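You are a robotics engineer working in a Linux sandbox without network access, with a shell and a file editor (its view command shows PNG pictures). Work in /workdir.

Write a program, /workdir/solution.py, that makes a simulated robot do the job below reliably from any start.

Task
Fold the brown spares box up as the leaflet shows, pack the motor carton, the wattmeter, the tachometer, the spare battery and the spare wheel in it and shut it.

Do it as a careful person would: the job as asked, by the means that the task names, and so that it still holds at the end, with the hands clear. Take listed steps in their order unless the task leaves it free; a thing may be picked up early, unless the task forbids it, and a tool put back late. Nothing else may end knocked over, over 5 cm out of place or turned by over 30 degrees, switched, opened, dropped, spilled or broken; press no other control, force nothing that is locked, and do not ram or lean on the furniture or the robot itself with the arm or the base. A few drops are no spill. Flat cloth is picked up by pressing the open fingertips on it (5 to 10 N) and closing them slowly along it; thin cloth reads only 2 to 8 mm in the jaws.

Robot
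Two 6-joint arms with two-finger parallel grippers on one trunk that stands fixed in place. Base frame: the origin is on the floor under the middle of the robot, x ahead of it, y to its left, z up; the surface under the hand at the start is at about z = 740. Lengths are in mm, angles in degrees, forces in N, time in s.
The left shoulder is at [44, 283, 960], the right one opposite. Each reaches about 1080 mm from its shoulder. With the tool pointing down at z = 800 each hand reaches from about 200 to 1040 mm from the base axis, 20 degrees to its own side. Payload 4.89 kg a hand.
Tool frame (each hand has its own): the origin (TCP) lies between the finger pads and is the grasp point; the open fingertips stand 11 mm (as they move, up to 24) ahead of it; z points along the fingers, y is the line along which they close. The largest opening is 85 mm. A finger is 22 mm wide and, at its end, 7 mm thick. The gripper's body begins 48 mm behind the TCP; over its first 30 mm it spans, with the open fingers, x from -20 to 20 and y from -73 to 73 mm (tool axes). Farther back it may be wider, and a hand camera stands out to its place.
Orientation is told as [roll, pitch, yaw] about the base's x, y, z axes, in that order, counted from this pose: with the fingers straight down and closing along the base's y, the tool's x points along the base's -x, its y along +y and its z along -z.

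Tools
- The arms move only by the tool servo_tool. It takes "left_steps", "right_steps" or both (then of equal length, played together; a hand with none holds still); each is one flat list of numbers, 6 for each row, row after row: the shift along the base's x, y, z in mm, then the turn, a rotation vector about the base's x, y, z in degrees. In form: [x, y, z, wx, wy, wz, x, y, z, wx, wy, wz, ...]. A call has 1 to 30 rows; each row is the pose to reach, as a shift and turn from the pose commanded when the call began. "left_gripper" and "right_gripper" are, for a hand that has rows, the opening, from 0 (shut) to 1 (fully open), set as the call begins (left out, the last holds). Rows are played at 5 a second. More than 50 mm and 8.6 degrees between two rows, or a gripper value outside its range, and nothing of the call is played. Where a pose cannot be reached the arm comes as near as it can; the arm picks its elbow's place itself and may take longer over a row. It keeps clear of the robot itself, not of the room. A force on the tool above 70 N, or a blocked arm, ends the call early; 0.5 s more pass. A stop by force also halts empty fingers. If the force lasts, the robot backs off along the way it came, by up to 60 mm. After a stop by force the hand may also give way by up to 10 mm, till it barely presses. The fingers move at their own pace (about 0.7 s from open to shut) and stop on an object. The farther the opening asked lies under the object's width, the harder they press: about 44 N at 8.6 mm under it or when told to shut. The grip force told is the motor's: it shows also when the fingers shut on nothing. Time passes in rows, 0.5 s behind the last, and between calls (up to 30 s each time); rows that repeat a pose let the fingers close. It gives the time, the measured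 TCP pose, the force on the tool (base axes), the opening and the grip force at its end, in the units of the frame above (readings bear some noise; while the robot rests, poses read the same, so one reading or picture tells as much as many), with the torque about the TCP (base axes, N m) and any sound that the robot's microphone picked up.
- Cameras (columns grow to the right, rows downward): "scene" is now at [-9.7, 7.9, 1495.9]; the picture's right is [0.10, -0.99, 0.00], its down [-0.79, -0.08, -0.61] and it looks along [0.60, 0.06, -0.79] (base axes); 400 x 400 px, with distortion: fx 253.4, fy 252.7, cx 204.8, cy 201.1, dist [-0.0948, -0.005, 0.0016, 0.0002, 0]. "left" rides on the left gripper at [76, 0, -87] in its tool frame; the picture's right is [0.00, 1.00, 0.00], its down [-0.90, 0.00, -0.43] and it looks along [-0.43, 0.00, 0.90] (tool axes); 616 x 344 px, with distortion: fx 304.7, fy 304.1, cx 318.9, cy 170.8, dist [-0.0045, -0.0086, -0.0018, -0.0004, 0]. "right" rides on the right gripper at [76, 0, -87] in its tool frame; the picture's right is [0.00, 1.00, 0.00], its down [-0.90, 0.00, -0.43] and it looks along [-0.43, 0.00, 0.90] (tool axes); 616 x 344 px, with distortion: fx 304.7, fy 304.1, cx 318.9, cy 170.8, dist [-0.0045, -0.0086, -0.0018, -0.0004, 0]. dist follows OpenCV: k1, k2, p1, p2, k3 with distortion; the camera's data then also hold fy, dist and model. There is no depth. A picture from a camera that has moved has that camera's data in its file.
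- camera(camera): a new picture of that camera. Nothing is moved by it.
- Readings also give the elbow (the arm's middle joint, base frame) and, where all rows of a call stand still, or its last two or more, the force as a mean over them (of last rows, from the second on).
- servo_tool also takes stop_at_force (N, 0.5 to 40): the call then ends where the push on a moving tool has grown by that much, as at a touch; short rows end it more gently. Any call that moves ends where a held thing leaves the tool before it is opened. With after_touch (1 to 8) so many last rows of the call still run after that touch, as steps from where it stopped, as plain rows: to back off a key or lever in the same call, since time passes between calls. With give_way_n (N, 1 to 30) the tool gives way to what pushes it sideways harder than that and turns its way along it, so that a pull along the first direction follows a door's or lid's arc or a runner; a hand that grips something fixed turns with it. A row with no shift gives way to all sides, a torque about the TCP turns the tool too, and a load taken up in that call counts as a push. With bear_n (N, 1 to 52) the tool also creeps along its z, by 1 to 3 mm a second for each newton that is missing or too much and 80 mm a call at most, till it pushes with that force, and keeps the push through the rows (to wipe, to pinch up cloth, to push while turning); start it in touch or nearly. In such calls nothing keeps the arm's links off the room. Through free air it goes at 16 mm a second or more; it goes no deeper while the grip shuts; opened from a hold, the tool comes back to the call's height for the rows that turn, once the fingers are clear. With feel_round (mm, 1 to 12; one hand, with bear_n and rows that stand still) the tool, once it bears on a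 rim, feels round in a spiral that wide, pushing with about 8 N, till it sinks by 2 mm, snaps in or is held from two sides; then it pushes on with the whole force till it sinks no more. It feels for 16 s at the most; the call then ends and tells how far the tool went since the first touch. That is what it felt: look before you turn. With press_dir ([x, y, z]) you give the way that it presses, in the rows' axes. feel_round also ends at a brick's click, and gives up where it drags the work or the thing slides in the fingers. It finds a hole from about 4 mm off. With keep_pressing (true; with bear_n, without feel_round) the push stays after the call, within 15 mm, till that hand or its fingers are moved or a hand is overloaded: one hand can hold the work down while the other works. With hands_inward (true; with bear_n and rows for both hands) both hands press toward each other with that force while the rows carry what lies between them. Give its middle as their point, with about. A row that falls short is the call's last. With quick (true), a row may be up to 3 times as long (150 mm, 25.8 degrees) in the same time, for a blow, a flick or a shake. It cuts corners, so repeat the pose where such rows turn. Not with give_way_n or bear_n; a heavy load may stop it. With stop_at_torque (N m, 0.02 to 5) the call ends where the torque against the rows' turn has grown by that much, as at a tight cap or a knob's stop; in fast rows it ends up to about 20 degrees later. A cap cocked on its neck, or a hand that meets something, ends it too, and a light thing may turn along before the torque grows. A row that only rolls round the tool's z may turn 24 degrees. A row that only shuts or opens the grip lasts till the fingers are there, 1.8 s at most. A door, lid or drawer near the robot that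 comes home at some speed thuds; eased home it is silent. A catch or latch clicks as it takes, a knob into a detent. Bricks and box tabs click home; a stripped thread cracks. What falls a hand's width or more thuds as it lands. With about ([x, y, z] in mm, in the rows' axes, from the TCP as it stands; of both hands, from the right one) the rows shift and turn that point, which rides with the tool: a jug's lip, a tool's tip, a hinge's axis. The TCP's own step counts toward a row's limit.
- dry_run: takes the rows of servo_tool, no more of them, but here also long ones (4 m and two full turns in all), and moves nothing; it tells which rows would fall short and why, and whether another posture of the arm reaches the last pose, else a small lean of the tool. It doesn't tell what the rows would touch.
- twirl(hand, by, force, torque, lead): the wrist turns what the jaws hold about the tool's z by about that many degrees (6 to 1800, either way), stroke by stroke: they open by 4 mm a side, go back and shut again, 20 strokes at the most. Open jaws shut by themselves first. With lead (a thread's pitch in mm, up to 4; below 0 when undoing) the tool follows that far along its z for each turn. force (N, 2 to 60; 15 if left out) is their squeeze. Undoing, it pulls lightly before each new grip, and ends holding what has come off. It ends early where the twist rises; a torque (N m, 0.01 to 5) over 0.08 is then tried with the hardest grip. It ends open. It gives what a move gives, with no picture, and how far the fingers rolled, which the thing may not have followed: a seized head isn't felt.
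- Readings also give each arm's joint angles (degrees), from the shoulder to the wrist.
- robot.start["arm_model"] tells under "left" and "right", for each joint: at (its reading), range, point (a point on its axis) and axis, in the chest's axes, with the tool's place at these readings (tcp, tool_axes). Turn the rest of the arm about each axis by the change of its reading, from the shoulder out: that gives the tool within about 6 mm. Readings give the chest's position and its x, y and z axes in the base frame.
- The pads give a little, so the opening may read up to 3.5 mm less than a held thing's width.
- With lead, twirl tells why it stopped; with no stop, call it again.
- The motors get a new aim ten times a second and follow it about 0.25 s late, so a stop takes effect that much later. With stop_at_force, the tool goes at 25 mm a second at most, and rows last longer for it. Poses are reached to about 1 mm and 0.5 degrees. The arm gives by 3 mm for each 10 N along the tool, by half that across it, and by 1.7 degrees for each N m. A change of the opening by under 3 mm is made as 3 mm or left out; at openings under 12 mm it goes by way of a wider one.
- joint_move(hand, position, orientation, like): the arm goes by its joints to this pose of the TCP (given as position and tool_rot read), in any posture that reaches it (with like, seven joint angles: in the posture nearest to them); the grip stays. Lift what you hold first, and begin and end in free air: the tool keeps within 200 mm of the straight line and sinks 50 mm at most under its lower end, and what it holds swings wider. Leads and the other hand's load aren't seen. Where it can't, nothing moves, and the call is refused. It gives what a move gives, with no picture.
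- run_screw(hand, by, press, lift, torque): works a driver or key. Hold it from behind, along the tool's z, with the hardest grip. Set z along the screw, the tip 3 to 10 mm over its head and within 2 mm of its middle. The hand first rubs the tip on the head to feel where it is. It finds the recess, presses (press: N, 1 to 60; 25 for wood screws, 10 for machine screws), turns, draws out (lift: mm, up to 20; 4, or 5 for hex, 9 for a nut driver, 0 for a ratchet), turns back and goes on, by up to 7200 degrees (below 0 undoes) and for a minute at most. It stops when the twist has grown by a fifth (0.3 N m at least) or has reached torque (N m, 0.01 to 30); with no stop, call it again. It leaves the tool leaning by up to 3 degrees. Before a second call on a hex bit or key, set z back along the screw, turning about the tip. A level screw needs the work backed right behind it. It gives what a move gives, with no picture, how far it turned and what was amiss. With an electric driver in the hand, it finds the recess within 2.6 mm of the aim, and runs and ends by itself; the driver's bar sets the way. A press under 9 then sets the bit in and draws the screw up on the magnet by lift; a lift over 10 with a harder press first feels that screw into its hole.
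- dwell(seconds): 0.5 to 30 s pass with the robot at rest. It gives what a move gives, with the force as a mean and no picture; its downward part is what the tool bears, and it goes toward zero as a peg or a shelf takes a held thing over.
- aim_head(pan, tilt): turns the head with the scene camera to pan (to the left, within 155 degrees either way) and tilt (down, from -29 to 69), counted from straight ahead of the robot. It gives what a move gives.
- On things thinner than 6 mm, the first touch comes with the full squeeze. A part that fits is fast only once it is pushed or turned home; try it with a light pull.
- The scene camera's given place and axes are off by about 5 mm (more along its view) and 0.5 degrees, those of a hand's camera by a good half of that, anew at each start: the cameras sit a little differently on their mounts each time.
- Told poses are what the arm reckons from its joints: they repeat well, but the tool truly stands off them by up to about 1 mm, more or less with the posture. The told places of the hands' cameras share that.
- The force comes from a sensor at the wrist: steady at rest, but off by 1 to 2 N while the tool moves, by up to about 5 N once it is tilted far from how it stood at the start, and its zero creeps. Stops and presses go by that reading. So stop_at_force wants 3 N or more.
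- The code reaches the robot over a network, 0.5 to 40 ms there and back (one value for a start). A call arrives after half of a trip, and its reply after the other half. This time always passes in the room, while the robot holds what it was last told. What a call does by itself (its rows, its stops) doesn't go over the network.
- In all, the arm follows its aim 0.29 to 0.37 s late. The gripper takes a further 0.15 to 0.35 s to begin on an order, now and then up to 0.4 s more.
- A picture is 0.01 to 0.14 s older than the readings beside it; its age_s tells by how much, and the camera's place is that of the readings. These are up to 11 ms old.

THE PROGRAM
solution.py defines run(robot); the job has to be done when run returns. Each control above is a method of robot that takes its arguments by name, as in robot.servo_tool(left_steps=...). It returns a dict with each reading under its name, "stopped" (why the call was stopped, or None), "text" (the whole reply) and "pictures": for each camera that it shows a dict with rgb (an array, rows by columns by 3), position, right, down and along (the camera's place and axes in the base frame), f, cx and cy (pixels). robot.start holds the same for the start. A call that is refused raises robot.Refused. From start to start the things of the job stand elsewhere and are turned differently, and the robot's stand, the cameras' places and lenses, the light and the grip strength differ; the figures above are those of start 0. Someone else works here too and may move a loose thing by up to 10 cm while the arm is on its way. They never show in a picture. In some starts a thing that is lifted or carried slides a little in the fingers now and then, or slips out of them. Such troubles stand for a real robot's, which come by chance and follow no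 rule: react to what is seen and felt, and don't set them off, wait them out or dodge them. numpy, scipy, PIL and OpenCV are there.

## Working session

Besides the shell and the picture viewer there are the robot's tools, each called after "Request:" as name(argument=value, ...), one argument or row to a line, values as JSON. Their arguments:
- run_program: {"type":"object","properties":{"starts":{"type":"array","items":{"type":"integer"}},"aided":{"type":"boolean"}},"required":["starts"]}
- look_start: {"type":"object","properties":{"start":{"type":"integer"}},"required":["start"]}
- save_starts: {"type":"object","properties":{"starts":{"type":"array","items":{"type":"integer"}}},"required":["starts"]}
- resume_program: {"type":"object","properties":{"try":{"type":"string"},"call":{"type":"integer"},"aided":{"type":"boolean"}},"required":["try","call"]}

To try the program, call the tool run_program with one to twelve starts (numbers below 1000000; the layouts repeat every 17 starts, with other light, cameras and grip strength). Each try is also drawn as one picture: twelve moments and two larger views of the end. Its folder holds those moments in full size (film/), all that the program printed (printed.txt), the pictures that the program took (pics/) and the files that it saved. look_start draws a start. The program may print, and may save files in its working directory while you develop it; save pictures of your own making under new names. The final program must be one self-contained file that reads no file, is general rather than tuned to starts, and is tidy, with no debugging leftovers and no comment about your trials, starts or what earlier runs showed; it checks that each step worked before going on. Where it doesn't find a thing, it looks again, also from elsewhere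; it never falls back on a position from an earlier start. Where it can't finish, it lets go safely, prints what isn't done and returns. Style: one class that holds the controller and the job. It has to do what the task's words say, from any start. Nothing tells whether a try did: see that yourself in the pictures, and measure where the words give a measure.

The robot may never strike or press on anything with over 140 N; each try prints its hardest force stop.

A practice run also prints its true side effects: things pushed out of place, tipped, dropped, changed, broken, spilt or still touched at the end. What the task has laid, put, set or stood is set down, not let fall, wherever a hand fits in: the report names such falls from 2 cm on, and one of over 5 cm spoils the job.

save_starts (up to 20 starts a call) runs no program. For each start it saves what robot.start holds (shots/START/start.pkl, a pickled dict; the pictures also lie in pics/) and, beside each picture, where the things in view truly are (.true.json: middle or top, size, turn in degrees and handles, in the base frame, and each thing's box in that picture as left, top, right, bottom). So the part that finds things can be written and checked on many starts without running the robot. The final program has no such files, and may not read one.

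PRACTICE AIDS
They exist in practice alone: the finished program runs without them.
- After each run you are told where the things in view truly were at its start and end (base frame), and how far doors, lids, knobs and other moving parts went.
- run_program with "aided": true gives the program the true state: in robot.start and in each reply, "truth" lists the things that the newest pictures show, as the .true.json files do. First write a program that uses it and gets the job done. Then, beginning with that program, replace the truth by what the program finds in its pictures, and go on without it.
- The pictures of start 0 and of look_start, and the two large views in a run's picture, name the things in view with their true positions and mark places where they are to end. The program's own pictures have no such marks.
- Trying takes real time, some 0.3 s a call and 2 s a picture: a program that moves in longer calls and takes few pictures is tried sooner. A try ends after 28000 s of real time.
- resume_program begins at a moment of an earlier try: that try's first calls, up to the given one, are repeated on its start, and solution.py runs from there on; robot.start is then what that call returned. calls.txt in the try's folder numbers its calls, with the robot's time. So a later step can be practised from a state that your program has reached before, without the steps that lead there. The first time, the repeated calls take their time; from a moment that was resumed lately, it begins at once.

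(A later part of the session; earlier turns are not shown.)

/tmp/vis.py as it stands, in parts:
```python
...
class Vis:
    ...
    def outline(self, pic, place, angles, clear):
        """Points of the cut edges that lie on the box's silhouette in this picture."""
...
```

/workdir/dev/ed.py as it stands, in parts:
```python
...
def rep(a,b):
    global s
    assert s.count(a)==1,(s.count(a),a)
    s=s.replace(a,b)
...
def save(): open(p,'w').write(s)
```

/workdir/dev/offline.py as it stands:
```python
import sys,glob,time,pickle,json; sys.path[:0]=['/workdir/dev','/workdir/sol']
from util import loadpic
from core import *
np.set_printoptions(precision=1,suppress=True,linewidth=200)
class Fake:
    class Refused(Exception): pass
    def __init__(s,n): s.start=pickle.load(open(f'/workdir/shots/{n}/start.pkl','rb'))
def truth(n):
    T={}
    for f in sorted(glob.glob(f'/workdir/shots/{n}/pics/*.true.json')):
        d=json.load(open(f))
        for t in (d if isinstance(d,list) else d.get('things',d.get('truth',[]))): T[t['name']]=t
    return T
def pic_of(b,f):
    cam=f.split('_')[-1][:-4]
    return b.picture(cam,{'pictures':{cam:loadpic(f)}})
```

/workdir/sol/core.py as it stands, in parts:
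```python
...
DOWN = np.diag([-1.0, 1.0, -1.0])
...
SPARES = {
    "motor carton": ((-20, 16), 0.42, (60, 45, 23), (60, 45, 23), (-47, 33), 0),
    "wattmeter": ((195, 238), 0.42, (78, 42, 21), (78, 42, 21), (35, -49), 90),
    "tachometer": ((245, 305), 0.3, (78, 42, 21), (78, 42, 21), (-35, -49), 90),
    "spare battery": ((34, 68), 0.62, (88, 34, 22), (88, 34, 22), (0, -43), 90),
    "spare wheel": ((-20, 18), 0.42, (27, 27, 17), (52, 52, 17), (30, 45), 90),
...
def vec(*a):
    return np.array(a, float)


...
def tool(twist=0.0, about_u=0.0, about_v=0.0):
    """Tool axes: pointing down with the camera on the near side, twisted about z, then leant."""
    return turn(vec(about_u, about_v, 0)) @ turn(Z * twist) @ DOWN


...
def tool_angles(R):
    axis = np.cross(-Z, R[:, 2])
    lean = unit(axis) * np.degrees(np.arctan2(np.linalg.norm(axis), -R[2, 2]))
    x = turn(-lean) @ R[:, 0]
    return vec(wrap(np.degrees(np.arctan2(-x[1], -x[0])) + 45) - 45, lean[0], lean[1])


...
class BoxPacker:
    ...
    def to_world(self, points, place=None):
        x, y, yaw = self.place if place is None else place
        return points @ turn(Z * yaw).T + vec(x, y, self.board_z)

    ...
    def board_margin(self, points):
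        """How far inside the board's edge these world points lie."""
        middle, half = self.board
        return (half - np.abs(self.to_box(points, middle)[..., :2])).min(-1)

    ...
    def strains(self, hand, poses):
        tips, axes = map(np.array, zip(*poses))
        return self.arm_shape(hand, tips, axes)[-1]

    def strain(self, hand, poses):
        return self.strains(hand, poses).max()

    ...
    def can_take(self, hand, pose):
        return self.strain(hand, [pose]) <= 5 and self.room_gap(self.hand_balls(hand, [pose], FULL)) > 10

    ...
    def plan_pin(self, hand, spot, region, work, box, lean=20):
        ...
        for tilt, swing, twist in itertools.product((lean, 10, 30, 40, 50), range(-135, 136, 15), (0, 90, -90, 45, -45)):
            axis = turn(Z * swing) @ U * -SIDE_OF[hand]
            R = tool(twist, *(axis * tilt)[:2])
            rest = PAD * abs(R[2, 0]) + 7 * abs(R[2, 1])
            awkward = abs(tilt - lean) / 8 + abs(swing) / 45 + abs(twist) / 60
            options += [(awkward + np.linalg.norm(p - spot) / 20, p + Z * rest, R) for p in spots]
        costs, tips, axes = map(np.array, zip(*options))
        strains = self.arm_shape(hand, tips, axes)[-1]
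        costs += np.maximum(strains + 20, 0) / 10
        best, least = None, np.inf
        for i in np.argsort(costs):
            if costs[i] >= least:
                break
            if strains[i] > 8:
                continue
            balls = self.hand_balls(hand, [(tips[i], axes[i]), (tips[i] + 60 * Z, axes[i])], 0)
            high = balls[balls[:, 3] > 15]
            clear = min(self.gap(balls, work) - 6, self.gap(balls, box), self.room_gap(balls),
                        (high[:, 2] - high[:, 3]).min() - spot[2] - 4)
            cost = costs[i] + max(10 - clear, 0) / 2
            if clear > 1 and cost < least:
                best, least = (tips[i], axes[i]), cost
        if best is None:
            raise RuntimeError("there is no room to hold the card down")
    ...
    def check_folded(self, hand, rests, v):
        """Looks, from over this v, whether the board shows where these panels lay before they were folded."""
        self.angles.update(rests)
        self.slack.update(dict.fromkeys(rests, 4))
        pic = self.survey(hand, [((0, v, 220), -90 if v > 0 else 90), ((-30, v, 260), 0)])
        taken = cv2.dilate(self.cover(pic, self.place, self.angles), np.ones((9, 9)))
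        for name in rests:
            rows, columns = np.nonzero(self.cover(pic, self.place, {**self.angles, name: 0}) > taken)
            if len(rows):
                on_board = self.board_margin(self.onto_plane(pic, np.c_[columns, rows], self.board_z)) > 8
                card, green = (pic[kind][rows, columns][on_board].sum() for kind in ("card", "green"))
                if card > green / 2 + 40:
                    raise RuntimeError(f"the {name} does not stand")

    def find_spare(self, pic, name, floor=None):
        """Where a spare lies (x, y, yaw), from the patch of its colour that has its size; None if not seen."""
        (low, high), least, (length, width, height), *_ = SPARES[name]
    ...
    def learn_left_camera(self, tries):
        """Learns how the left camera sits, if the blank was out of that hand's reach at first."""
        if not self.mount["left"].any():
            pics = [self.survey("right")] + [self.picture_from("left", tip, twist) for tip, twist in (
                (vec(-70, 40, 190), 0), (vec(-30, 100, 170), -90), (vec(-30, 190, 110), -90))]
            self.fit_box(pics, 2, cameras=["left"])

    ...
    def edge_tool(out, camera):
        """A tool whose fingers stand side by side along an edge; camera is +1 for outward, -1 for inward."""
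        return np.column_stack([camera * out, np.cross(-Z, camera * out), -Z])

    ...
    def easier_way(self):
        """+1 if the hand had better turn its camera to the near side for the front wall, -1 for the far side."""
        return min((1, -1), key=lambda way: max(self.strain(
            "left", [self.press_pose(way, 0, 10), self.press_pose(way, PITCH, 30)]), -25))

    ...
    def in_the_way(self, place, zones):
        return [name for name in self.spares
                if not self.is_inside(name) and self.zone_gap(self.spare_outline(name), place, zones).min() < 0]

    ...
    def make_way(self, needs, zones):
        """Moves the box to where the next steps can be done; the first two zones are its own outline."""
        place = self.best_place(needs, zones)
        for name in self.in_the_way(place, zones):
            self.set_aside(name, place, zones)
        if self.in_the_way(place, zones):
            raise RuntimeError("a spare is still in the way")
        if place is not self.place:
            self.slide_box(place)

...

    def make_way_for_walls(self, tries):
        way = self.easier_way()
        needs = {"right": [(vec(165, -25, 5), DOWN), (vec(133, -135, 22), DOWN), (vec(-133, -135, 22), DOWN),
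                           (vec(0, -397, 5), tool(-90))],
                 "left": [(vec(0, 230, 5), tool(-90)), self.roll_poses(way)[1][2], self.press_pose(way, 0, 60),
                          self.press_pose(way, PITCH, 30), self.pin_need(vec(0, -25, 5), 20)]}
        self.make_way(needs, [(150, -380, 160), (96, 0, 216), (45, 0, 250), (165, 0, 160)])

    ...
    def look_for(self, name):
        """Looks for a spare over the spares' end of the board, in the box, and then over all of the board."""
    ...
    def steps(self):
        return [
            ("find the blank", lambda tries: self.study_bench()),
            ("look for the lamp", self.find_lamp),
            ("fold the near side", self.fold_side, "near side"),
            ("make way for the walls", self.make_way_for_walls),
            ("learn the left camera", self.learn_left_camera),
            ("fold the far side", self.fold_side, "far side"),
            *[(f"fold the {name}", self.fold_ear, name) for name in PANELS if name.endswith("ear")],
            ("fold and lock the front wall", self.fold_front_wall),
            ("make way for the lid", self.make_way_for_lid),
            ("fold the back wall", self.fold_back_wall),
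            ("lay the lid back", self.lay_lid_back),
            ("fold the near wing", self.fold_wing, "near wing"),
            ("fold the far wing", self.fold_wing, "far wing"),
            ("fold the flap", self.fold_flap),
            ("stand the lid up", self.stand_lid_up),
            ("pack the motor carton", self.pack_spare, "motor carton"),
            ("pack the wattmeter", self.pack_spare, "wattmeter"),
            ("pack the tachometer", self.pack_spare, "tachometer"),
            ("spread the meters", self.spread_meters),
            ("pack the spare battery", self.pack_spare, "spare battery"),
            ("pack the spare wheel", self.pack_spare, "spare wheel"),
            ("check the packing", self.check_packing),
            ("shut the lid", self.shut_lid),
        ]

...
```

```bash
cd /workdir; ls runs | tail -12; cat dev/wrap.py; cat dev/mk.py; cat dev/lg.sh; cat dev/dry.py; cat dev/dryall.sh
```

```text
047_start16
047_start2
047_start4
047_start6
048_start2
048_start9
049_start11
049_start14
049_start16
049_start2
049_start4
049_start9


# ---------------- development wrapper
import pickle, base64, traceback, time
np.set_printoptions(precision=1, suppress=True, linewidth=220)
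KEEP = ('shoulder', 'home', 'mount', 'board_z', 'board', 'place', 'angles', 'slack', 'spares', 'scout', 'lamp', 'pinning')
SHORT = lambda n: ''.join(w[0] for w in n.replace('brown spares box ', '').split()).upper()
class Dev(BoxPacker):
    def __init__(s, robot):
        s.log = open('log.txt', 'w'); s.T = {}; s.first = 0
        if RESUME:
            st = pickle.loads(base64.b64decode(RESUME))
            if 'arm_model' not in robot.start:
                robot.start['arm_model'] = {h: {'point': [[0, 0, 0]]} for h in HANDS}
        super().__init__(robot)
        if RESUME:
            s.first = st.pop('index'); s.__dict__.update(st)
    def say(s, *a): print(*a, file=s.log, flush=True)
    def truth(s, r):
        T = {t['name']: t for t in r.get('truth', []) or []}
        s.T.update(T); b = T.get('brown spares box')
        out = ''
        if b:
            out = 'err%s tilt%s ' % (vec(*(s.place[:2] - b['centre'][:2]), wrap(s.place[2] - b['yaw'] - 180)), b['tilt'])
        out += ' '.join('%s=%.0f' % (SHORT(n), t['now']) for n, t in sorted(T.items()) if 'now' in t and abs(t['now']) >= 0.5)
        return out
    def move(s, hand, path, opening=None, **k):
        try:
            return super().move(hand, path, opening, **k)
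        finally:
            fr = traceback.extract_stack(limit=6)
            who = [f.name for f in fr if f.name not in ('move', 'stay', 'shift', 'travel')][-1]
            extra = [l[:110] for l in s.state['text'].split('\n') if not l.startswith(('time_s', 'left_', 'right_', 'chest', 'head', 'left joints', 'right joints', 'truth', 'stops so far', 'hardest press'))]
            s.say('%3d %5.1f %-14s %s tip%s F%s o%.1f' % (s.robot._n, s.state['time_s'], who[:14], hand[0].upper(), s.tip(hand), s.force(hand), s.opening(hand)), *extra, '|', s.truth(s.state))
    def picture(s, camera, reply=None):
        s.last = reply or s.robot.camera(camera=camera)
        s.say('%3d PIC %s' % (s.robot._n, camera))
        return super().picture(camera, s.last)
    def fit_box(s, pics, *a, **k):
        super().fit_box(pics, *a, **k)
        s.say('    FIT', s.place, tuple(map(int, s.agreement(pics[0]))), ' '.join('%s=%.0f' % (SHORT(n), s.angles[n]) for n in s.slack), '|', s.truth(s.last))
    def note_spares(s, pic):
        f = super().note_spares(pic); s.truth(s.last)
        s.say('    SPARES', *['%s%s' % (m.split()[-1][:4], s.spare_in_box(m)[0][:2]) + ('e%s' % np.r_[p[:2] - s.T[m]['centre'][:2], wrap(p[2] - s.T[m]['yaw'], 180)] if m in s.T else '') for m, p in f.items()])
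        return f
    def plan_pin(s, *a, **k):
        p = super().plan_pin(*a, **k); s.say('    PIN', a[0], p[0], tool_angles(p[1]), 'strain %.0f' % s.strain(a[0], [p])); return p
    def best_place(s, *a):
        p = super().best_place(*a); s.say('    PLACE', p, 'by', s.to_box(vec(*p[:2], 0))[:2], 'on board', s.to_box(vec(*p[:2], 0), s.board[0])[:2], round(p[2] - s.board[0][2]), s.in_the_way(p, a[1])); return p
    def find_lamp(s, t):
        super().find_lamp(t); s.say('    LAMP', s.to_box(s.lamp, s.board[0]))
    def grasp_pose(s, name, z):
        r = super().grasp_pose(name, z); s.say('    GRASP', r[0][0], tool_angles(r[0][1]), 'room %.0f' % s.room_gap(s.hand_balls(s.scout, [r[0]], 60))); return r
    def steps(s):
        s.names = [x[0] for x in super().steps()]
        return super().steps()[s.first:LAST]
    def attempt(s, what, step, *args):
        i = s.names.index(what) if what in s.names else -1
        st = {k: getattr(s, k) for k in KEEP if hasattr(s, k)}; st['index'] = i
        pickle.dump((s.robot._n, st), open('state%02d.pkl' % i, 'wb'))
        s.say('==== %d %s (call %d)' % (i, what, s.robot._n))
        def logged(*a):
            try: return step(*a)
            except Exception as e:
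                s.say('!!!!', repr(e)); raise
        return super().attempt(what, logged, *args)
def run(robot):
    d = Dev(robot)
    d.run()
    print('t=%.0f' % d.state['time_s'])
"""mk.py [last=N] [from=rundir:index] [final] -> solution.py"""
import sys,pickle,base64,glob
a=dict(x.split('=') if '=' in x else (x,1) for x in sys.argv[1:])
src=open('/workdir/sol/core.py').read()
if 'final' not in a:
    res=''
    if 'from' in a:
        d,i=a['from'].split(':'); d=glob.glob(f'/workdir/runs/{d}*')[0]
        n,st=pickle.load(open(glob.glob(f'{d}/**/state{int(i):02d}.pkl',recursive=True)[0],'rb'))
        res=base64.b64encode(pickle.dumps(st)).decode(); print('resume',d.split('/')[-1],'call',n)
    src+=f'\n\nRESUME = {res!r}\nLAST = {a.get("last")}\n'+open('/workdir/dev/wrap.py').read()
    if 'extra' in a: src+=open(a['extra']).read()
open('/workdir/solution.py','w').write(src)
#!/bin/bash
# lg.sh run step [from] [to] [drop-regex]
f=$(ls -d /workdir/runs/$1*/ | head -1)log.txt
awk -v a="==== $2 " 'index($0,"====")==1{p=(index($0,a)==1)} p' $f | sed -E "s/stopped in row[^|]*left the tool[^|]*/LEFT /; s/stopped in row[^|]*/STOP /; s/tilt0 //; s/(${5:-ZZZ})=[-0-9]* ?//g" | cut -c1-210 | sed -n "${3:-1},${4:-200}p"
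# dry simulation: perfect robot without physics, to catch plain errors and look at the plans
exec(open('/workdir/dev/offline.py').read())
import traceback, os
VERB=os.environ.get('VERB')
class Dry(BoxPacker):
    def __init__(s,n):
        super().__init__(Fake(n)); s.T=truth(n); s.op={h:85. for h in HANDS}; s.worst={}; s.rows=0; s.cur=''; s.out=[]
    def measured(s,h): return s.command[h] if hasattr(s,'command') else super().measured(h)
    def opening(s,h): return s.op[h]
    def force(s,h): return s.fake_force
    fake_force=vec(0,0,30)
    def move(s,hand,path,opening=None,step=40,spin=8,hold=0,**o):
        rows=s.between([s.aim(hand)]+path,step,spin); s.rows+=len(rows)+hold+2.5
        if opening is not None: s.op[hand]=opening
        who=traceback.extract_stack(limit=3)
        if who[1].name=='slide_box' and opening==0: s.op[hand]=3
        if who[0].name=='pick_spare' and opening==0: s.op[hand]=SPARES[s.item][3][1]
        st=s.strain(hand,rows); g=s.gap(s.hand_balls(hand,rows,s.op[hand]),s.hand_balls(OTHER[hand],[s.aim(OTHER[hand])],s.op[OTHER[hand]]))
        if st>9: s.out.append('%s:%s strain %.0f'%(s.cur,hand[0],st))
        rg=s.room_gap(s.hand_balls(hand,rows,s.op[hand]))
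        if rg<0:
            B=s.hand_balls(hand,rows,s.op[hand]); i=np.argmin([s.room_gap(x[None]) for x in B]); s.out.append('%s:%s ROOM %.0f ball %d %s'%(s.cur,hand[0],rg,i%28,s.to_box(s.to_world(B[i,:3]),s.board[0]).round()))
        if g<5: s.out.append('%s:%s gap %.0f'%(s.cur,hand[0],g)); VERB and print([f.name for f in traceback.extract_stack()][-5:],hand,s.aim(hand)[0].round(),tool_angles(s.aim(hand)[1]).round(),[(p.round(),tool_angles(R).round()) for p,R in path],'other',s.aim(OTHER[hand])[0].round(),tool_angles(s.aim(OTHER[hand])[1]).round())
        s.command[hand]=s.tcp_of(*rows[-1]); s.clicks=2
        if 'bear_n' in o and 'keep_pressing' not in o:
            p,R=s.command[hand]; s.command[hand]=p+vec(*o['press_dir'])*7,R
            s.fake_force=-10*vec(*o['press_dir'])@turn(Z*s.place[2])+30*Z
        return False
    def study_bench(s):
        tb=s.T['brown spares box']; s.place=vec(*tb['centre'][:2],wrap(tb['yaw']+180))
        c=s.to_world(vec(29,-7,0) if n==0 else vec(-5,-42,0)); s.board=vec(*c[:2],0 if n==0 else s.place[2]),vec(169,449)
        for m in SPARES:
            if m in s.T: s.spares[m]=vec(*s.T[m]['centre'][:2],s.T[m]['yaw'])
        if n==16: s.scout='right'
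        else: s.mount['left']+=0.01
    def picture(s,c,r=None): return None
    def bright_discs(s,p): s.lamp=s.to_world(vec(145,505,247),s.board[0]); return []
    def pick_spare(s,name):
        s.item=name; r=super().pick_spare(name); s.out.append('%s%s'%(name.split()[-1][:4],tool_angles(s.aim(s.scout)[1]).round().astype(int))); return r
    def let_go(s,h):
        s.spares[s.item]=vec(*s.to_world(s.aim(h)[0])[:2],tool_angles(s.aim(h)[1])[0]+s.place[2]); s.T[s.item]=dict(centre=s.spares[s.item],yaw=s.spares[s.item][2])
        if 'way' in s.cur: s.out.append('aside%s'%s.to_box(s.to_world(s.aim(h)[0]),s.board[0])[:2].round())
        super().let_go(h)
    def fit_box(s,*a,**k): pass
    def borne_out(s,*a): return True
    def agreement(s,*a): return 100,0
    def project(s,pic,p): return p
    def sample(s,*a): return np.ones(1)
    def note_spares(s,pic):
        for m in SPARES:
            if m not in s.spares: s.spares[m]=vec(*s.T[m]['centre'][:2],s.T[m]['yaw'])
        return s.spares
    def check_folded(s,hand,rests,v):
        s.angles.update(rests); s.survey(hand,[((0, v, 220), -90 if v > 0 else 90)])
    def look_into_tray(s,names):
        s.survey(s.scout,TRAY_VIEWS)
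        for m in names: s.spares[m]=vec(*s.to_world(vec(*SPARES[m][4],0))[:2],SPARES[m][5]+s.place[2])
    def find_spare(s,*a): return None
    def plan_pin(s,*a,**k):
        p=super().plan_pin(*a,**k); s.pins.append('%s%s%s'%(a[0][0],p[0][:2].round().astype(int),tool_angles(p[1]).round().astype(int))); return p
    def lock_tabs(s,h,w): s.out.append('way%d'%w); super().lock_tabs(h,w)
    def best_place(s,*a):
        p=super().best_place(*a); s.out.append('to%s%+.0f'%(s.to_box(vec(*p[:2],0),s.board[0])[:2].round(),p[2]-s.board[0][2]) if p is not s.place else 'stay'); return p
    def attempt(s,what,step,*a):
        s.cur=what
        try: step(*a,0)
        except RuntimeError as e:
            if 'did not come up' not in str(e): s.out.append('%s: %s'%(what,e))
            else: s.angles.update({'back wall':30,'lid':4})
            s.unpin()
        return True
class P(dict):
    def __missing__(s,k): return None
Dry.picture=lambda s,c,r=None:P()
for n in map(int,sys.argv[1:]):
    t=time.time(); b=Dry(n); b.pins=[]; b.run(); print(n,'time %.0f cpu %.0f'%(b.rows/5,time.time()-t),*dict.fromkeys(b.out),sep=' | '); print('    ',*b.pins)
cd /workdir/dev; for l in "0 1 2 3 4 5 6 7 8" "9 10 11 12 13 14 15 16"; do OMP_NUM_THREADS=1 python3 dry.py $l 2>&1 | grep -v '^     \|The box is' | sed -E 's/look for the lamp:l ROOM[^|]*\| //; s/\| (cart|watt|tach|whee|batt)\[[^|]*//g; s/time [0-9]* cpu [0-9]* //' | cut -c1-1200 > /tmp/dry_${l:0:1}.txt & done; wait; cat /tmp/dry_0.txt /tmp/dry_9.txt
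```

```bash
cd /workdir; R=$(ls -d runs/049*start16* | head -1); echo $R; cat $R/printed.txt | cut -c1-200 | head -60; grep -n "STEP\|=====" $R/log.txt | head -40
```

```text
runs/049_start16
Trying to fold the near back ear: there is no room to hold the card down.
Trying to fold the near back ear: there is no room to hold the card down.
Trying to fold the near back ear: there is no room to hold the card down.
Trying to fold the near back ear: there is no room to hold the card down.
Not done: fold the near back ear, fold the far back ear, fold and lock the front wall, make way for the lid, fold the back wall, lay the lid back, fold the near wing, fold the far wing, fold the flap,
t=302
```

```bash
cd /workdir; dev/lg.sh 049_start16 0 1 60; dev/lg.sh 049_start16 3 1 70;  dev/lg.sh 049_start16 5 1 50
```

```text
==== 0 find the blank (call 1)
  1 PIC scene
  1 PIC right
  1 PIC left
  2   2.8 picture_from   R tip[-59.4 -90.6 219.7] F[-0.1 -0.1  0.1] o85.1 | err[-6. -3.  0.] 
  3 PIC right
    FIT [ 464.6 -577.6  -45.2] (112, 0)  | err[-5.4  1.4 -0.2] 
  4   7.2 picture_from   R tip[  -0.2 -249.2  190.5] F[-0.1  0.1  0. ] o85.1 | err[-5.4  1.4 -0.2] 
  5 PIC right
  6  11.1 picture_from   R tip[ -60.5 -330.   149.7] F[0.6 0.1 0.1] o85.1 | err[-5.4  1.4 -0.2] 
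  7 PIC right
  8  14.3 picture_from   R tip[-59.8  59.5 110.6] F[-0.3 -0.1  0.1] o85.1 | err[-5.4  1.4 -0.2] 
  9 PIC right
 10  18.2 picture_from   R tip[  0.1  20.3 189.6] F[0.4 0.4 0. ] o85.1 | err[-5.4  1.4 -0.2] 
 11 PIC right
 12  23.3 study_bench    R tip[ 0.3  0.1 28. ] F[ 0.  -0.4  0. ] o0.0 | err[-5.4  1.4 -0.2] 
 13  26.1 study_bench    R tip[-0.4 -0.1  2.7] F[0.3 0.1 1.3] o0.0 STOP | err[-5.4  1.4 -0.2] 
 14  27.5 study_bench    R tip[-0.2  0.1 92.8] F[ 0.2 -0.1 -0.5] o0.0 | err[-5.4  1.4 -0.2] 
 15  32.4 picture_from   R tip[ 29.5 289.5 190.1] F[-0.1 -0.1 -0.1] o85.1 | err[-5.4  1.4 -0.2] 
 16 PIC right
 17  36.3 picture_from   R tip[ 20.2 290.2 199.6] F[ 0.6 -0.1  0.2] o85.1 | err[-5.4  1.4 -0.2] 
 18 PIC right
    FIT [ 469.1 -578.1  -44.9] (229, 0)  | err[-0.9  0.9  0.1] 
    SPARES batt[147.1 209.4]e[0.2 1.4 1.7] whee[-79.9 256.5]e[ 0.6  2.  -7.8]
    SPARES cart[ 88.8 353.7]e[-1.3  1.8 -0.2] watt[ -1.4 353.2]e[-1.5  2.1 -0.1] batt[146.  208.4]e[-1.3  1.5 -0.6]
==== 3 make way for the walls (call 41)
    PLACE [ 481.8 -393.8  -18. ] by [-122.4  140.1] on board [-116.4  182.4] 27 ['spare battery', 'spare wheel']
    GRASP [145.5 206.1  85. ] [-5.3  0.  -0. ] room 64
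 42  97.7 make_room      L tip[-420.9  182.6  170.7] F[ 0.8 -0.2  0.4] o0.0 | err[-0.3  1.4 -0.3] RBE=-12 RFE=-12 RS=85
 43 101.5 hover_over     R tip[145.4 206.5  85.1] F[0.1 0.4 0.3] o85.1 | err[-0.3  1.4 -0.3] RFE=-12 RS=85
 44 PIC right
    SPARES batt[143.2 206.7]e[-2.5  3.5 -0.1]
    GRASP [143.2 206.7   4. ] [-4.9  0.  -0. ] room 38
 45 103.7 pick_spare     R tip[143.2 207.3  79.6] F[ 0.1  0.1 -0.2] o54.0 | err[-0.3  1.4 -0.3] RFE=-12 RS=85
 46 105.1 pick_spare     R tip[142.9 206.4  31.9] F[0.1 0.3 0.2] o54.0 | err[-0.3  1.4 -0.3] RFE=-12 RS=85
 47 107.0 pick_spare     R tip[143.1 206.6   4.3] F[-0.3  0.3  0.2] o54.0 | err[-0.3  1.4 -0.3] RFE=-12 RS=85
 48 109.3 pick_spare     R tip[143.1 206.8   4.4] F[-0.2 -0.1  0.2] o34.0 | err[-0.3  1.4 -0.3] RFE=-12 RS=85
 49 113.9 carry          R tip[ 106.  -445.8   80.7] F[ 0.   0.4 -1.2] o34.0 | err[-0.3  1.4 -0.3] RFE=-12 RS=85
 50 117.1 lower          R tip[ 106.2 -444.3   18.3] F[ 0.1  0.4 -1. ] o34.0 | err[-0.3  1.4 -0.3] RFE=-12 RS=85
 51 119.0 lower          R tip[ 106.6 -444.9    4.5] F[-0.2  0.4  0.3] o34.0 STOP | err[-0.3  1.4 -0.3] RFE=-12 RS=85
 52 120.9 let_go         R tip[ 106.6 -444.9    4.5] F[0.1 0.6 0. ] o41.1 | err[-0.3  1.4 -0.3] RFE=-12 RS=85
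 53 122.4 let_go         R tip[ 106.2 -444.7   85.6] F[-0.1  0.6 -0.4] o41.1 | err[-0.3  1.4 -0.3] RFE=-12 RS=85
 54 PIC right
    SPARES batt[ 105.6 -447.6]e[0.9 1.2 0.8]
    GRASP [-79.9 256.7  85. ] [-60.   0.  -0.] room 168
 55 128.0 hover_over     R tip[-80.6 256.7  84.3] F[-0.2  0.1 -0.1] o85.1 | err[-0.3  1.4 -0.3] RFE=-12 RS=85
 56 PIC right
    SPARES watt[  0.6 353.1]e[-0.5  1.9  0.3] whee[-80.  257.3]e[  0.9   2.6 -59.1]
    GRASP [-80.  257.3   4. ] [-60.   0.  -0.] room 168
 57 130.3 pick_spare     R tip[-79.6 258.   80.3] F[-0.1  0.3  0. ] o72.5 | err[-0.3  1.4 -0.3] RFE=-12 RS=85
 58 131.8 pick_spare     R tip[-80.7 256.7  26.8] F[0.1 0.3 0.3] o72.5 | err[-0.3  1.4 -0.3] RFE=-12 RS=85
 59 133.4 pick_spare     R tip[-79.7 257.1   4.3] F[0.9 0.4 0. ] o72.5 | err[-0.3  1.4 -0.3] RFE=-12 RS=85
 60 135.9 pick_spare     R tip[-79.7 257.    4.4] F[0.6 0.1 0.1] o51.1 | err[-0.3  1.4 -0.3] RFE=-12 RS=85
 61 140.8 carry          R tip[   5.7 -444.    80.6] F[ 0.1  0.4 -0.3] o51.1 | err[-0.3  1.4 -0.3] RFE=-12 RS=85
 62 143.9 lower          R tip[   6.1 -443.8   18.2] F[0.1 0.1 0.1] o51.1 | err[-0.3  1.4 -0.3] RFE=-12 RS=85
 63 145.9 lower          R tip[   6.4 -443.8    4.3] F[-0.1  0.5  0.4] o51.1 STOP | err[-0.3  1.4 -0.3] RFE=-12 RS=85
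 64 147.8 let_go         R tip[   6.4 -443.8    4.3] F[ 0.1  0.4 -0.2] o58.8 | err[-0.3  1.4 -0.3] RFE=-12 RS=85
 65 149.3 let_go         R tip[   6.1 -444.    85.1] F[-0.1  0.4 -0.5] o58.8 | err[-0.3  1.4 -0.3] RFE=-12 RS=85
 66 PIC right
    SPARES batt[ 105.1 -447.7]e[ 0.5  1.4 -0. ] whee[   5.4 -444.2]e[  0.5   1.6 -13.2]
 67 153.6 picture_from   R tip[-59.9 -89.6 219.6] F[ 0.2  0.1 -0.2] o85.1 | err[-0.3  1.4 -0.3] RFE=-12 RS=85
 68 PIC right
    FIT [ 470.8 -579.9  -44.1] (262, 0) NFE=-12 NBE=-13 NS=86 | err[-1.2  1.1 -0.1] RBE=-12 RFE=-12 RS=85
 69 158.1 slide_box      R tip[-92.6 -25.5  80.4] F[ 0.3 -0.1  0.1] o50.3 | err[-1.2  1.1 -0.1] RBE=-12 RFE=-12 RS=85
 70 PIC right
    FIT [ 471.6 -580.6  -44.2] (40, 0) NFE=-14 NBE=-13 NS=85 | err[-0.4  0.4 -0.2] RBE=-12 RFE=-12 RS=85
 71 161.1 slide_box      R tip[-93.3 -24.7  24.1] F[0.  0.3 0.1] o50.3 | err[-0.4  0.4 -0.2] RBE=-12 RFE=-12 RS=85
 72 162.8 slide_box      R tip[-91.4 -24.6  24. ] F[-0.2  0.1 -0.3] o3.0 | err[ 0.6 -0.6 -0.2] RBE=-12 RFE=-12 RS=90
 73 166.5 slide_box      R tip[-91.3 -24.5  24.5] F[-0.2 -0.2 -0.3] o3.0 | err[0.8 0.2 0. ] RBE=-12 RFE=-12 RS=90
 74 168.5 slide_box      R tip[-91.3 -24.5  24.5] F[-0.1 -0.1  0. ] o40.0 | err[0.8 0.2 0. ] RBE=-12 RFE=-12 RS=85
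 75 169.8 slide_box      R tip[-91.3 -24.5  94.1] F[-0.2  0.  -0.5] o40.0 | err[0.8 0.2 0. ] RBE=-12 RFE=-12 RS=85
==== 5 fold the far side (call 75)
 76 174.3 picture_from   R tip[-60.2 -89.8 219.5] F[ 0.4  0.2 -0.4] o85.1 | err[0.8 0.2 0. ] RBE=-12 RFE=-12 RS=85
 77 PIC right
    FIT [ 480.5 -393.3  -17.9] (182, 0) NFE=-14 NBE=-13 NS=83 | err[-0.5  0.7  0.1] RBE=-12 RFE=-12 RS=85
    PIN left [-30.  65.   6.] [  0. -25.  -0.] strain -132
 78 177.7 hold_for       R tip[164.  -24.5   5.6] F[0.4 0.3 0.1] o60.3 | err[-0.5  0.7  0.1] RFE=-12
 79 180.8 pin            L tip[-31.3  65.5  12.7] F[-0.2 -0.5  0.1] o0.0 | err[-0.5  0.7  0.1] RFE=-12 RS=85
 80 182.6 pin            L tip[-30.9  65.4   3.3] F[-9.2  3.4 28.3] o0.0 | err[-0.5  0.7  0.1] tilt2 RFE=-12 RS=85
 81 PIC right
    FIT [ 481.6 -393.6  -17.7] (39, 0) NFE=-14 NBE=-13 NS=83 | err[0.6 0.4 0.3] tilt2 RFE=-12 RS=85
 82 183.7 lift_edge      R tip[162.5 -23.8   5.3] F[ 0.   0.  -0.1] o60.3 | err[-0.4  0.4  0.3] tilt2 RFE=-12 RS=85
 83 185.8 lift_edge      R tip[161.4 -23.4  -5. ] F[-1.3  0.2  1.8] o60.3 STOP | err[-0.4  1.4  0.3] tilt2 RFE=-12 RS=85
 84 188.7 lift_edge      R tip[157.4 -24.4  -4. ] F[ 9.7 -2.5  0.3] o59.9 | err[0.6 1.4 0.3] tilt2 RFE=-12 RS=85
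 85 193.6 lift_edge      R tip[152.7 -26.9  12.5] F[10.4 -4.7  0.3] o60.7 | err[2.6 0.4 1.3] tilt8 BW=-1 LS=1 RFE=-12 RS=85
 86 195.4 lift_edge      R tip[143.5 -28.9  31.9] F[15.9 -9.3  3.7] o61.4 | err[ 6.6 -1.6  3.3] tilt14 BW=-1 LS=1 RFE=-12 RS=85
 89 205.5 fold_panel     R tip[ 69.4 -25.   17.1] F[ 3.7 -2.6  2.4] o62.5 | err[28.6 -8.6 19.3] tilt1 LS=103 RFE=-12 RS=84
 90 207.3 fold_panel     R tip[138.4 -23.8  27.6] F[ 0.2  0.1 -0.3] o60.7 | err[28.6 -8.6 19.3] tilt2 LS=58 RFE=-12 RS=84
 91 208.3 fold_panel     R tip[145.9 -24.   27.8] F[ 0.   0.  -0.2] o60.7 | err[28.6 -8.6 19.3] tilt2 LS=58 RFE=-12 RS=84
 92 209.8 unpin          L tip[-32.1  65.4  83.3] F[-0.3 -0.6 -0.8] o0.0 | err[28.6 -8.6 20.3] LS=58 RFE=-12 RS=84
 93 213.9 picture_from   R tip[  0.4 -60.4 219.3] F[ 0.3 -0.2 -0.1] o85.1 | err[28.6 -8.6 20.3] LS=58 RFE=-12 RS=84
 94 PIC right
    FIT [ 472.6 -404.2  -18.1] (12, 23) NFE=-14 NBE=-13 NS=83 FFE=-11 FBE=-10 FS=85 | err[ 19.6 -19.2  19.9] LS=58 RBE=-12 RFE=-12 RS=84
    FIT [ 488.8 -371.3  -37.8] (38, 11) NFE=-14 NBE=-13 NS=83 FFE=-10 FBE=-3 FS=84 | err[35.8 13.7  0.2] LS=58 RBE=-12 RFE=-12 RS=84
 95 218.2 picture_from   R tip[-30.1 -59.3 260.2] F[ 0.6 -0.  -0.2] o85.1 | err[28.6 -8.6 20.3] LS=58 RBE=-12 RFE=-12 RS=84
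 96 PIC right
    FIT [ 464.8 -391.   -17.1] (9, 93) NFE=-14 NBE=-13 NS=83 FFE=-11 FBE=-10 FS=84 | err[11.8 -6.  20.9] LS=58 RFE=-12 RS=84
    FIT [ 457.7 -387.6  -38.8] (97, 9) NFE=-14 NBE=-13 NS=83 FFE=-8 FBE=-8 FS=72 | err[ 4.7 -2.6 -0.8] LS=58 RFE=-12 RS=84
```

View /workdir/shots/16/pics/000_scene.png

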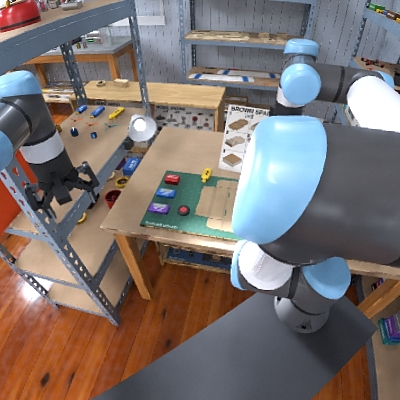

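```bash
cd /workdir; cp sol/core.py sol/core_049.py; cat dev/ed.py; for r in 049_start14 049_start4 049_start2 049_start9 049_start11 047_start0 047_start6; do awk '/^====/{if(last)print step": "last; step=$2; last=""} /FIT/{last=$0}' runs/$r/log.txt | grep -E '^(2|5|6|7|8|9|14|15|16):' | sed -E 's/FIT \[[^]]*\]//; s/err.*tilt[0-9]*//' | cut -c1-200 | awk '{s=$0; n=split(s,a,"|"); m=split(a[1],b," "); printf "%s %s%s %s %s %s ; ", b[1], b[2], b[3], b[m-2], b[m-1], b[m]} END{print ""}'; done
```

```text
p='/workdir/sol/core.py'; s=open(p).read()
def rep(a,b):
    global s
    assert s.count(a)==1,(s.count(a),a)
    s=s.replace(a,b)
def block(start,end,new):
    global s
    a=s.index(start); b=s.index(end,a+1); s=s[:a]+new+s[b:]
def save(): open(p,'w').write(s)
2: (165,0) NFE=-13 NBE=-12 NS=87 ; 5: (175,0) FFE=-11 FBE=-12 FS=86 ; 6: (187,0) FFE=-13 FBE=-14 FS=85 ; 7: (191,0) FFE=83 FBE=-12 FS=82 ; 8: (159,0) FFE=81 FBE=-12 FS=82 ; 9: (152,0) FFE=82 FBE=83 FS=82 ; 14: (158,0) BW=1 L=-0 NW=97 ; 15: (158,0) L=-1 NW=97 FW=97 ; 16: (147,0) NW=97 FW=98 F=64 ; 
2: (158,0) NFE=-13 NBE=-13 NS=87 ; 5: (169,0) FFE=-13 FBE=-12 FS=86 ; 6: (170,0) FFE=-13 FBE=-14 FS=85 ; 7: (174,0) FFE=83 FBE=-13 FS=81 ; 8: (163,0) FFE=81 FBE=-13 FS=81 ; 9: (150,0) FFE=81 FBE=83 FS=82 ; 14: (132,0) BW=0 L=-0 NW=94 ; 15: (130,0) L=-1 NW=94 FW=98 ; 16: (151,0) NW=94 FW=98 F=67 ; 
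2: (144,0) NFE=-13 NBE=-13 NS=87 ; 5: (107,0) FFE=-12 FBE=-12 FS=86 ; 6: (121,0) FFE=-13 FBE=-12 FS=86 ; 7: (127,0) FFE=83 FBE=-11 FS=82 ; 8: (118,0) FFE=81 FBE=-12 FS=82 ; 9: (111,0) FFE=81 FBE=83 FS=83 ; 14: (143,0) BW=0 L=-0 NW=96 ; 15: (125,0) L=-0 NW=96 FW=99 ; 16: (150,0) NW=96 FW=100 F=66 ; 
2: (158,0) NFE=-11 NBE=-11 NS=86 ; 5: (114,0) FFE=-14 FBE=-13 FS=86 ; 6: (126,0) FFE=-14 FBE=-14 FS=85 ; 7: (131,0) FFE=83 FBE=-13 FS=81 ; 8: (118,0) FFE=81 FBE=-13 FS=81 ; 9: (105,0) FFE=81 FBE=83 FS=83 ; 14: (136,0) BW=0 L=-0 NW=93 ; 15: (148,0) L=-1 NW=93 FW=99 ; 16: (134,0) NW=93 FW=99 F=64 ; 
2: (154,0) NFE=-11 NBE=-11 NS=86 ; 5: (99,0) FFE=-11 FBE=-12 FS=85 ; 6: (136,0) FFE=-11 FBE=-12 FS=85 ; 7: (139,0) FFE=83 FBE=-13 FS=81 ; 8: (114,0) FFE=81 FBE=-11 FS=81 ; 9: (107,0) FFE=82 FBE=83 FS=82 ; 14: (142,0) BW=0 L=-0 NW=96 ; 15: (136,0) L=-0 NW=97 FW=98 ; 16: (136,0) NW=97 FW=98 F=66 ; 
2: (145,0) NFE=-13 NBE=-13 NS=87 ; 5: (159,0) FFE=-13 FBE=-13 FS=86 ; 6: (183,0) FFE=-14 FBE=-15 FS=86 ; 7: (183,0) FFE=83 FBE=-14 FS=82 ; 8: (155,0) FFE=81 FBE=-13 FS=82 ; 9: (148,0) FFE=80 FBE=83 FS=83 ; 14: (168,0) BW=0 L=-0 NW=97 ; 15: (150,0) L=-0 NW=97 FW=97 ; 16: (143,0) NW=97 FW=98 F=67 ; 
2: (159,0) NFE=-14 NBE=-13 NS=87 ; 5: (151,0) FFE=-12 FBE=-12 FS=86 ; 6: (124,0) FFE=-13 FBE=-13 FS=85 ; 7: (137,0) FFE=83 FBE=-12 FS=82 ; 8: (155,0) FFE=80 FBE=-12 FS=82 ; 9: (147,0) FFE=81 FBE=83 FS=83 ; 14: (163,0) BW=1 L=-1 NW=96 ; 15: (157,0) L=-1 NW=96 FW=97 ; 16: (152,0) NW=96 FW=98 F=67 ; 
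```

```bash
cd /workdir; python3 - <<'E'
exec(open('/workdir/dev/ed.py').read())
rep("""                if card > green / 2 + 40:
                    raise RuntimeError(f"the {name} does not stand")
""","""                if card > green / 2 + 40:
                    raise RuntimeError(f"the {name} does not stand")
            if self.angles[name] < rests[name] - 10:
                raise RuntimeError(f"the {name} has sprung back too far")
""")
rep("""        costs += np.maximum(strains + 20, 0) / 10
""","""        margins = self.board_margin(self.to_world(tips))    # pressed near the board's edge, the box would tip up
        costs += np.maximum(strains + 20, 0) / 10 + np.maximum(45 - margins, 0) / 3
""")
rep("""            if strains[i] > 8:
                continue
            balls""","""            if strains[i] > 8 or margins[i] < 15:
                continue
            balls""")
rep("""        if not self.mount["left"].any():
""","""        if self.scout == "right":
""")
rep('''        """Moves the box to where the next steps can be done; the first two zones are its own outline."""
''','''        """Moves the box to where the next steps can be done; the first two zones are its own outline."""
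        for name in SPARES:
            if name not in self.spares:
                self.look_for(name)
''')
rep("""    def make_way_for_walls(self, tries):
        way = self.easier_way()
        needs = {"right": [(vec(165, -25, 5), DOWN), (vec(133, -135, 22), DOWN),""","""    def make_way_for_far_side(self, tries):
        \"\"\"The far side is folded where the box lies if it can be, as the box may overhang the board afterwards.\"\"\"
        pose = vec(165, -25, 5), tool(180)
        if (self.strain("right", [pose]) > -20 or not self.can_take("right", pose)
                or self.in_the_way(self.place, [(185, -90, 40)])):
            self.make_way_for_walls(tries)

    def make_way_for_walls(self, tries):
        way = self.easier_way()
        needs = {"right": [(vec(165, -25, 5), DOWN), (vec(133, -135, 22), DOWN),""")
rep("""            ("make way for the walls", self.make_way_for_walls),
            ("learn the left camera", self.learn_left_camera),
            ("fold the far side", self.fold_side, "far side"),
""","""            ("make way for the far side", self.make_way_for_far_side),
            ("fold the far side", self.fold_side, "far side"),
            ("make way for the walls", self.make_way_for_walls),
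            ("learn the left camera", self.learn_left_camera),
""")
rep("pose = vec(165, -25, 5), tool(180)","pose = vec(165, -25, 5), DOWN")
save()
E
python3 - <<'E'
import sys; sys.path.insert(0,'/workdir/sol')
from core import *
print(tool_angles(BoxPacker.edge_tool(vec(1,0,0),-1)), tool_angles(BoxPacker.edge_tool(vec(-1,0,0),1)))
E
bash dev/dryall.sh; cd dev; python3 dry.py 16
```

```text
[0. 0. 0.] [0. 0. 0.]
0 | | stay | way1 | pack the spare battery:l ROOM -7 ball 17 [237. 245. 260.] 
1 | | stay | way1 
2 | | to[-55. -59.]+0 | stay | way-1 | to[-55.  46.]+0 
3 | | stay | way-1 | to[-19.  61.]+0 
4 | | to[-31.  16.]+0 | way1 | to[-55.  31.]+0 
5 | | to[-7. 16.]+0 | stay | way1 | to[-7. 76.]+0 
6 | | to[-55.  16.]+0 | stay | way1 | to[-55.  76.]+0 
7 | | to[-31. -29.]+0 | stay | way-1 | to[-55.  61.]+0 
8 | | stay | way1 
9 | | to[-55. -29.]+0 | way-1 | to[-55.  16.]+0 
10 | | to[ 5. 31.]+0 | way1 | stay 
11 | | to[-55. -59.]+0 | stay | way-1 | to[-55.  61.]+0 
12 | | to[-19.   1.]+0 | way-1 | to[-19.  31.]+0 
13 | | to[-55. -59.]+0 | stay | way-1 | to[-55.  61.]+0 
14 | | stay | way1 
15 | | to[-19. -14.]+0 | way-1 | to[-31.  31.]+0 
16 | | to[-115.  181.]+27 | aside[ 111. -401.] | aside[   1. -401.] | aside[ -99. -401.] | way-1 | to[-115.  211.]+27 
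The box is folded, packed and shut.
16 | time 797 cpu 7 | to[-115.  181.]+27 | tach[-90   0   0] | aside[ 111. -401.] | batt[-4  0  0] | aside[   1. -401.] | whee[-60   0   0] | aside[ -99. -401.] | way-1 | to[-115.  211.]+27 | cart[63 -5 -9] | watt[-117    0    0] | tach[-117    0    0] | batt[-117    0    0]
     l[ 0 85][  0 -28 -28] l[-30  65][  0 -28 -28] r[  0 -65][ 0 20  0] l[-22 -35][  0 -20 -35] l[ 5 35][  0 -19  -5] l[ 5 35][  0 -19  -5] r[  0 -50][ 0 20  0] l[ -8 -22][-45 -20   0] l[  0 -25][  0 -20   0] l[   0 -189][-90 -39 -10] l[ -20 -215][  0 -28 -28] l[ -22 -225][  0 -35 -20] l[  0 -25][  0 -30   0]
```

```bash
cd /workdir; dev/lg.sh 049_start14 22 1 45 "BW|L|NW|FW|F|FWI|FWT|IW|WT|RS|LS|RFE|RBE|LFE|LBE|RW|LW|LF" | sed -E 's/\| .*//' ; echo; dev/lg.sh 049_start4 20 1 45  | sed -E 's/\| .*//'
```

```text
==== 22 pack the spare battery (call 316)
    GRASP [190.4 247.2  92.2] [-91.6   7.7 -15.1] room 10
317 730.4 hover_over     L tip[190.3 247.3  91.8] F[ 0.8 -0.  -1.2] o85.1 
318 PIC left
    SPARES batt[180.5 252.9]e[ 0.1 -2.3  0.1]
    GRASP [181.3 255.4  -6.1] [-90.8  16.   -5.1] room 7
319 733.1 pick_spare     L tip[181.3 255.4  80.4] F[ 0.7  1.  -0.4] o54.0 
320 734.6 pick_spare     L tip[181.6 255.4  21.8] F[ 0.8  0.6 -0.2] o54.0 
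321 736.5 pick_spare     L tip[182.2 255.3   3.8] F[ 0.9  1.  -0.7] o54.0 STOP 
322 737.6 pick_spare     L tip[181.3 255.3   7.1] F[ 0.6  0.7 -1. ] o54.0 
323 740.3 pick_spare     L tip[182.1 255.   10. ] F[0.7 1.5 3.9] o8.1 
324 742.9 pick_spare     L tip[182.1 255.   10.1] F[ 1.   0.9 -0.9] o44.0 
!!!! RuntimeError('the spare battery was not gripped squarely')
325 744.4 lift_clear     L tip[181.1 255.3 107.3] F[ 0.9  0.6 -1.5] o44.0 
326 745.5 lift_clear     R tip[  -2.3 -350.5  110.1] F[-0.1  0.9 -0.2] o59.9 
    GRASP [181.3 255.4  89.9] [-90.8  16.   -5.1] room 7
327 747.9 hover_over     L tip[180.9 255.5  90.3] F[ 0.6  0.8 -0.9] o85.1 
328 PIC left
    SPARES batt[181.4 204.1]e[-0.1 -4.  -0.3]
    GRASP [181.4 204.1  85. ] [-94.4   0.   -0. ] room -14
329 750.1 hover_over     L tip[182.  204.6  85.5] F[ 0.6 -0.  -0.5] o85.1 
330 PIC left
    SPARES batt[181.3 205.2]e[-0.2 -2.9 -0.5]
    GRASP [183.6 203.8  -3.8] [ 86.4  -9.  -14.4] room -8
332 758.1 pick_spare     L tip[183.8 202.9  79.7] F[ 0.6 -0.1 -0.6] o54.3 
333 759.6 pick_spare     L tip[183.7 203.8  24.4] F[ 1.   0.1 -0.5] o54.3 
334 761.4 pick_spare     L tip[183.1 203.7   6.1] F[ 1.2 -0.4  1.3] o54.3 STOP 
335 762.5 pick_spare     L tip[183.  203.7   9.2] F[ 0.9 -0.1 -0.8] o54.3 
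336 765.0 pick_spare     L tip[183.4 203.7   9.8] F[-0.  -0.9  2. ] o24.1 
337 768.4 carry          L tip[  0.4 -42.4 110.3] F[ 1.  -0.3 -1.4] o23.2 
338 PIC left
    FIT [644.7 -84.5   1.2] (36, 0) NBE=85 FBE=83 
339 770.2 carry          L tip[  0.3 -50.9 111. ] F[ 1.2 -0.4 -1.9] o23.2 
340 773.7 lower          L tip[  0.2 -51.   41.9] F[ 1.  -0.4 -1.2] o23.2 
341 775.8 lower          L tip[  0.2 -51.3  29.6] F[ 0.9 -0.7  0.3] o23.2 STOP 
342 777.5 let_go         L tip[  0.2 -51.3  29.5] F[ 0.9 -0.3 -0.1] o30.0 
343 778.8 let_go         L tip[ -0.2 -51.1  84.9] F[ 1.  -0.6 -0.6] o30.0 
345 786.7 picture_from   L tip[ -0.1  70.1 170.4] F[ 0.9 -0.4 -0.8] o85.1 
346 PIC left
    FIT [644.6 -84.9   1.2] (135, 0) NBE=85 FBE=84 
    SPARES cart[-49.7  32.8]e[-0.8 -0.2 -0.1] watt[ 57.9 -50.6]e[ 0.6  0.7 -0.5] tach[-57.7 -49.5]e[-1.   0.4 -0.6] batt[ -3.8 -52.9]e[-0.2 -5.9 -0.4]

==== 20 pack the tachometer (call 317)
    GRASP [-41.2 364.1  85. ] [-90.   0.  -0.] room 36
318 713.5 hover_over     L tip[-41.1 364.2  84.8] F[0.1 0.6 0.5] o85.2 
319 PIC left
    SPARES tach[-41.1 364. ]e[-0.1  1.5  0.2] whee[-30.8 266.3]e[-0.3  1.8 -0.2]
    GRASP [-41.1 364.    4. ] [-90.1   0.   -0. ] room 37
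320 715.6 pick_spare     L tip[-41.1 364.1  79.9] F[0.5 0.3 0.5] o62.1 
321 717.1 pick_spare     L tip[-41.7 363.8  31.2] F[-0.3  0.3  0.6] o62.1 
322 718.9 pick_spare     L tip[-41.6 363.9   4.6] F[0.3 0.3 0.9] o62.1 
323 721.7 pick_spare     L tip[-41.6 363.9   4.6] F[0.3 0.1 0.8] o0.0 
324 723.8 pick_spare     L tip[-41.6 363.9   4.6] F[0.2 0.2 0.8] o52.0 
!!!! RuntimeError('the tachometer was not gripped squarely')
325 725.2 lift_clear     L tip[-41.7 363.9 109.5] F[0.3 0.1 0.3] o52.0 
326 726.2 lift_clear     R tip[  -1.8 -348.8  110.4] F[-0.4 -0.7 -1. ] o58.8 
    GRASP [-41.1 364.   85. ] [-90.1   0.   -0. ] room 37
327 728.5 hover_over     L tip[-41.5 363.7  85.9] F[0.3 0.2 0.4] o85.2 
328 PIC left
    SPARES tach[ 56.7 362.9]e[-0.3  1.9 -0.2] whee[-30.8 266.1]e[-0.3  1.7 -0.1]
    GRASP [ 56.7 362.9  85. ] [-91.5   0.   -0. ] room 32
329 730.7 hover_over     L tip[ 57.3 362.6  84.2] F[-0.2  0.1  0.3] o85.2 
330 PIC left
    SPARES tach[ 57. 363.]e[ 0.   2.1 -0.2] whee[-24.  262.7]e[  6.6  -1.6 -24.9]
    GRASP [ 57. 363.   4.] [-91.5   0.   -0. ] room 37
331 732.8 pick_spare     L tip[ 57.  363.7  80. ] F[-0.1  0.6  0.8] o62.1 
332 734.2 pick_spare     L tip[ 57.2 362.8  30.6] F[-0.1  0.6  0.7] o62.1 
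333 736.1 pick_spare     L tip[ 57.2 362.6   4. ] F[0.8 0.1 0.5] o62.1 
334 738.5 pick_spare     L tip[ 57.2 362.6   4.3] F[1.  0.1 0.2] o42.0 
335 742.2 carry          L tip[-35.2 -49.6  80.8] F[ 0.2  0.6 -0.2] o42.0 
336 PIC left
    FIT [647.2 -52.9   0.4] (26, 0) NBE=84 FBE=83 BW=38 L=5 NW=95 FW=100 F=69 
337 743.9 carry          L tip[-34.9 -48.6  79.8] F[0.7 0.7 0. ] o42.0 
338 746.9 lower          L tip[-34.8 -48.7  21.5] F[0.2 0.1 0.4] o42.0 
339 749.0 lower          L tip[-34.8 -48.8   7.3] F[-0.1  0.4  0.9] o42.0 STOP 
340 750.6 let_go         L tip[-34.8 -48.8   7.4] F[-0.2  0.7  0.4] o48.8 
341 751.9 let_go         L tip[-34.5 -49.5  84.9] F[0.5 0.7 0.2] o49.1 
342 754.7 picture_from   L tip[  0.2  70.8 169.8] F[0.2 0.1 0.2] o85.2 
343 PIC left
    FIT [646.6 -53.2   0.3] (123, 0) NBE=85 FBE=83 BW=36 L=5 NW=95 FW=100 F=69 
    SPARES cart[-48.1  30.4]e[-1.7 -0.1  0.5] watt[ 34.4 -50.2]e[0.3 0.7 0.3] tach[-34.8 -49.6]e[-1.  -0.   0.6]
```

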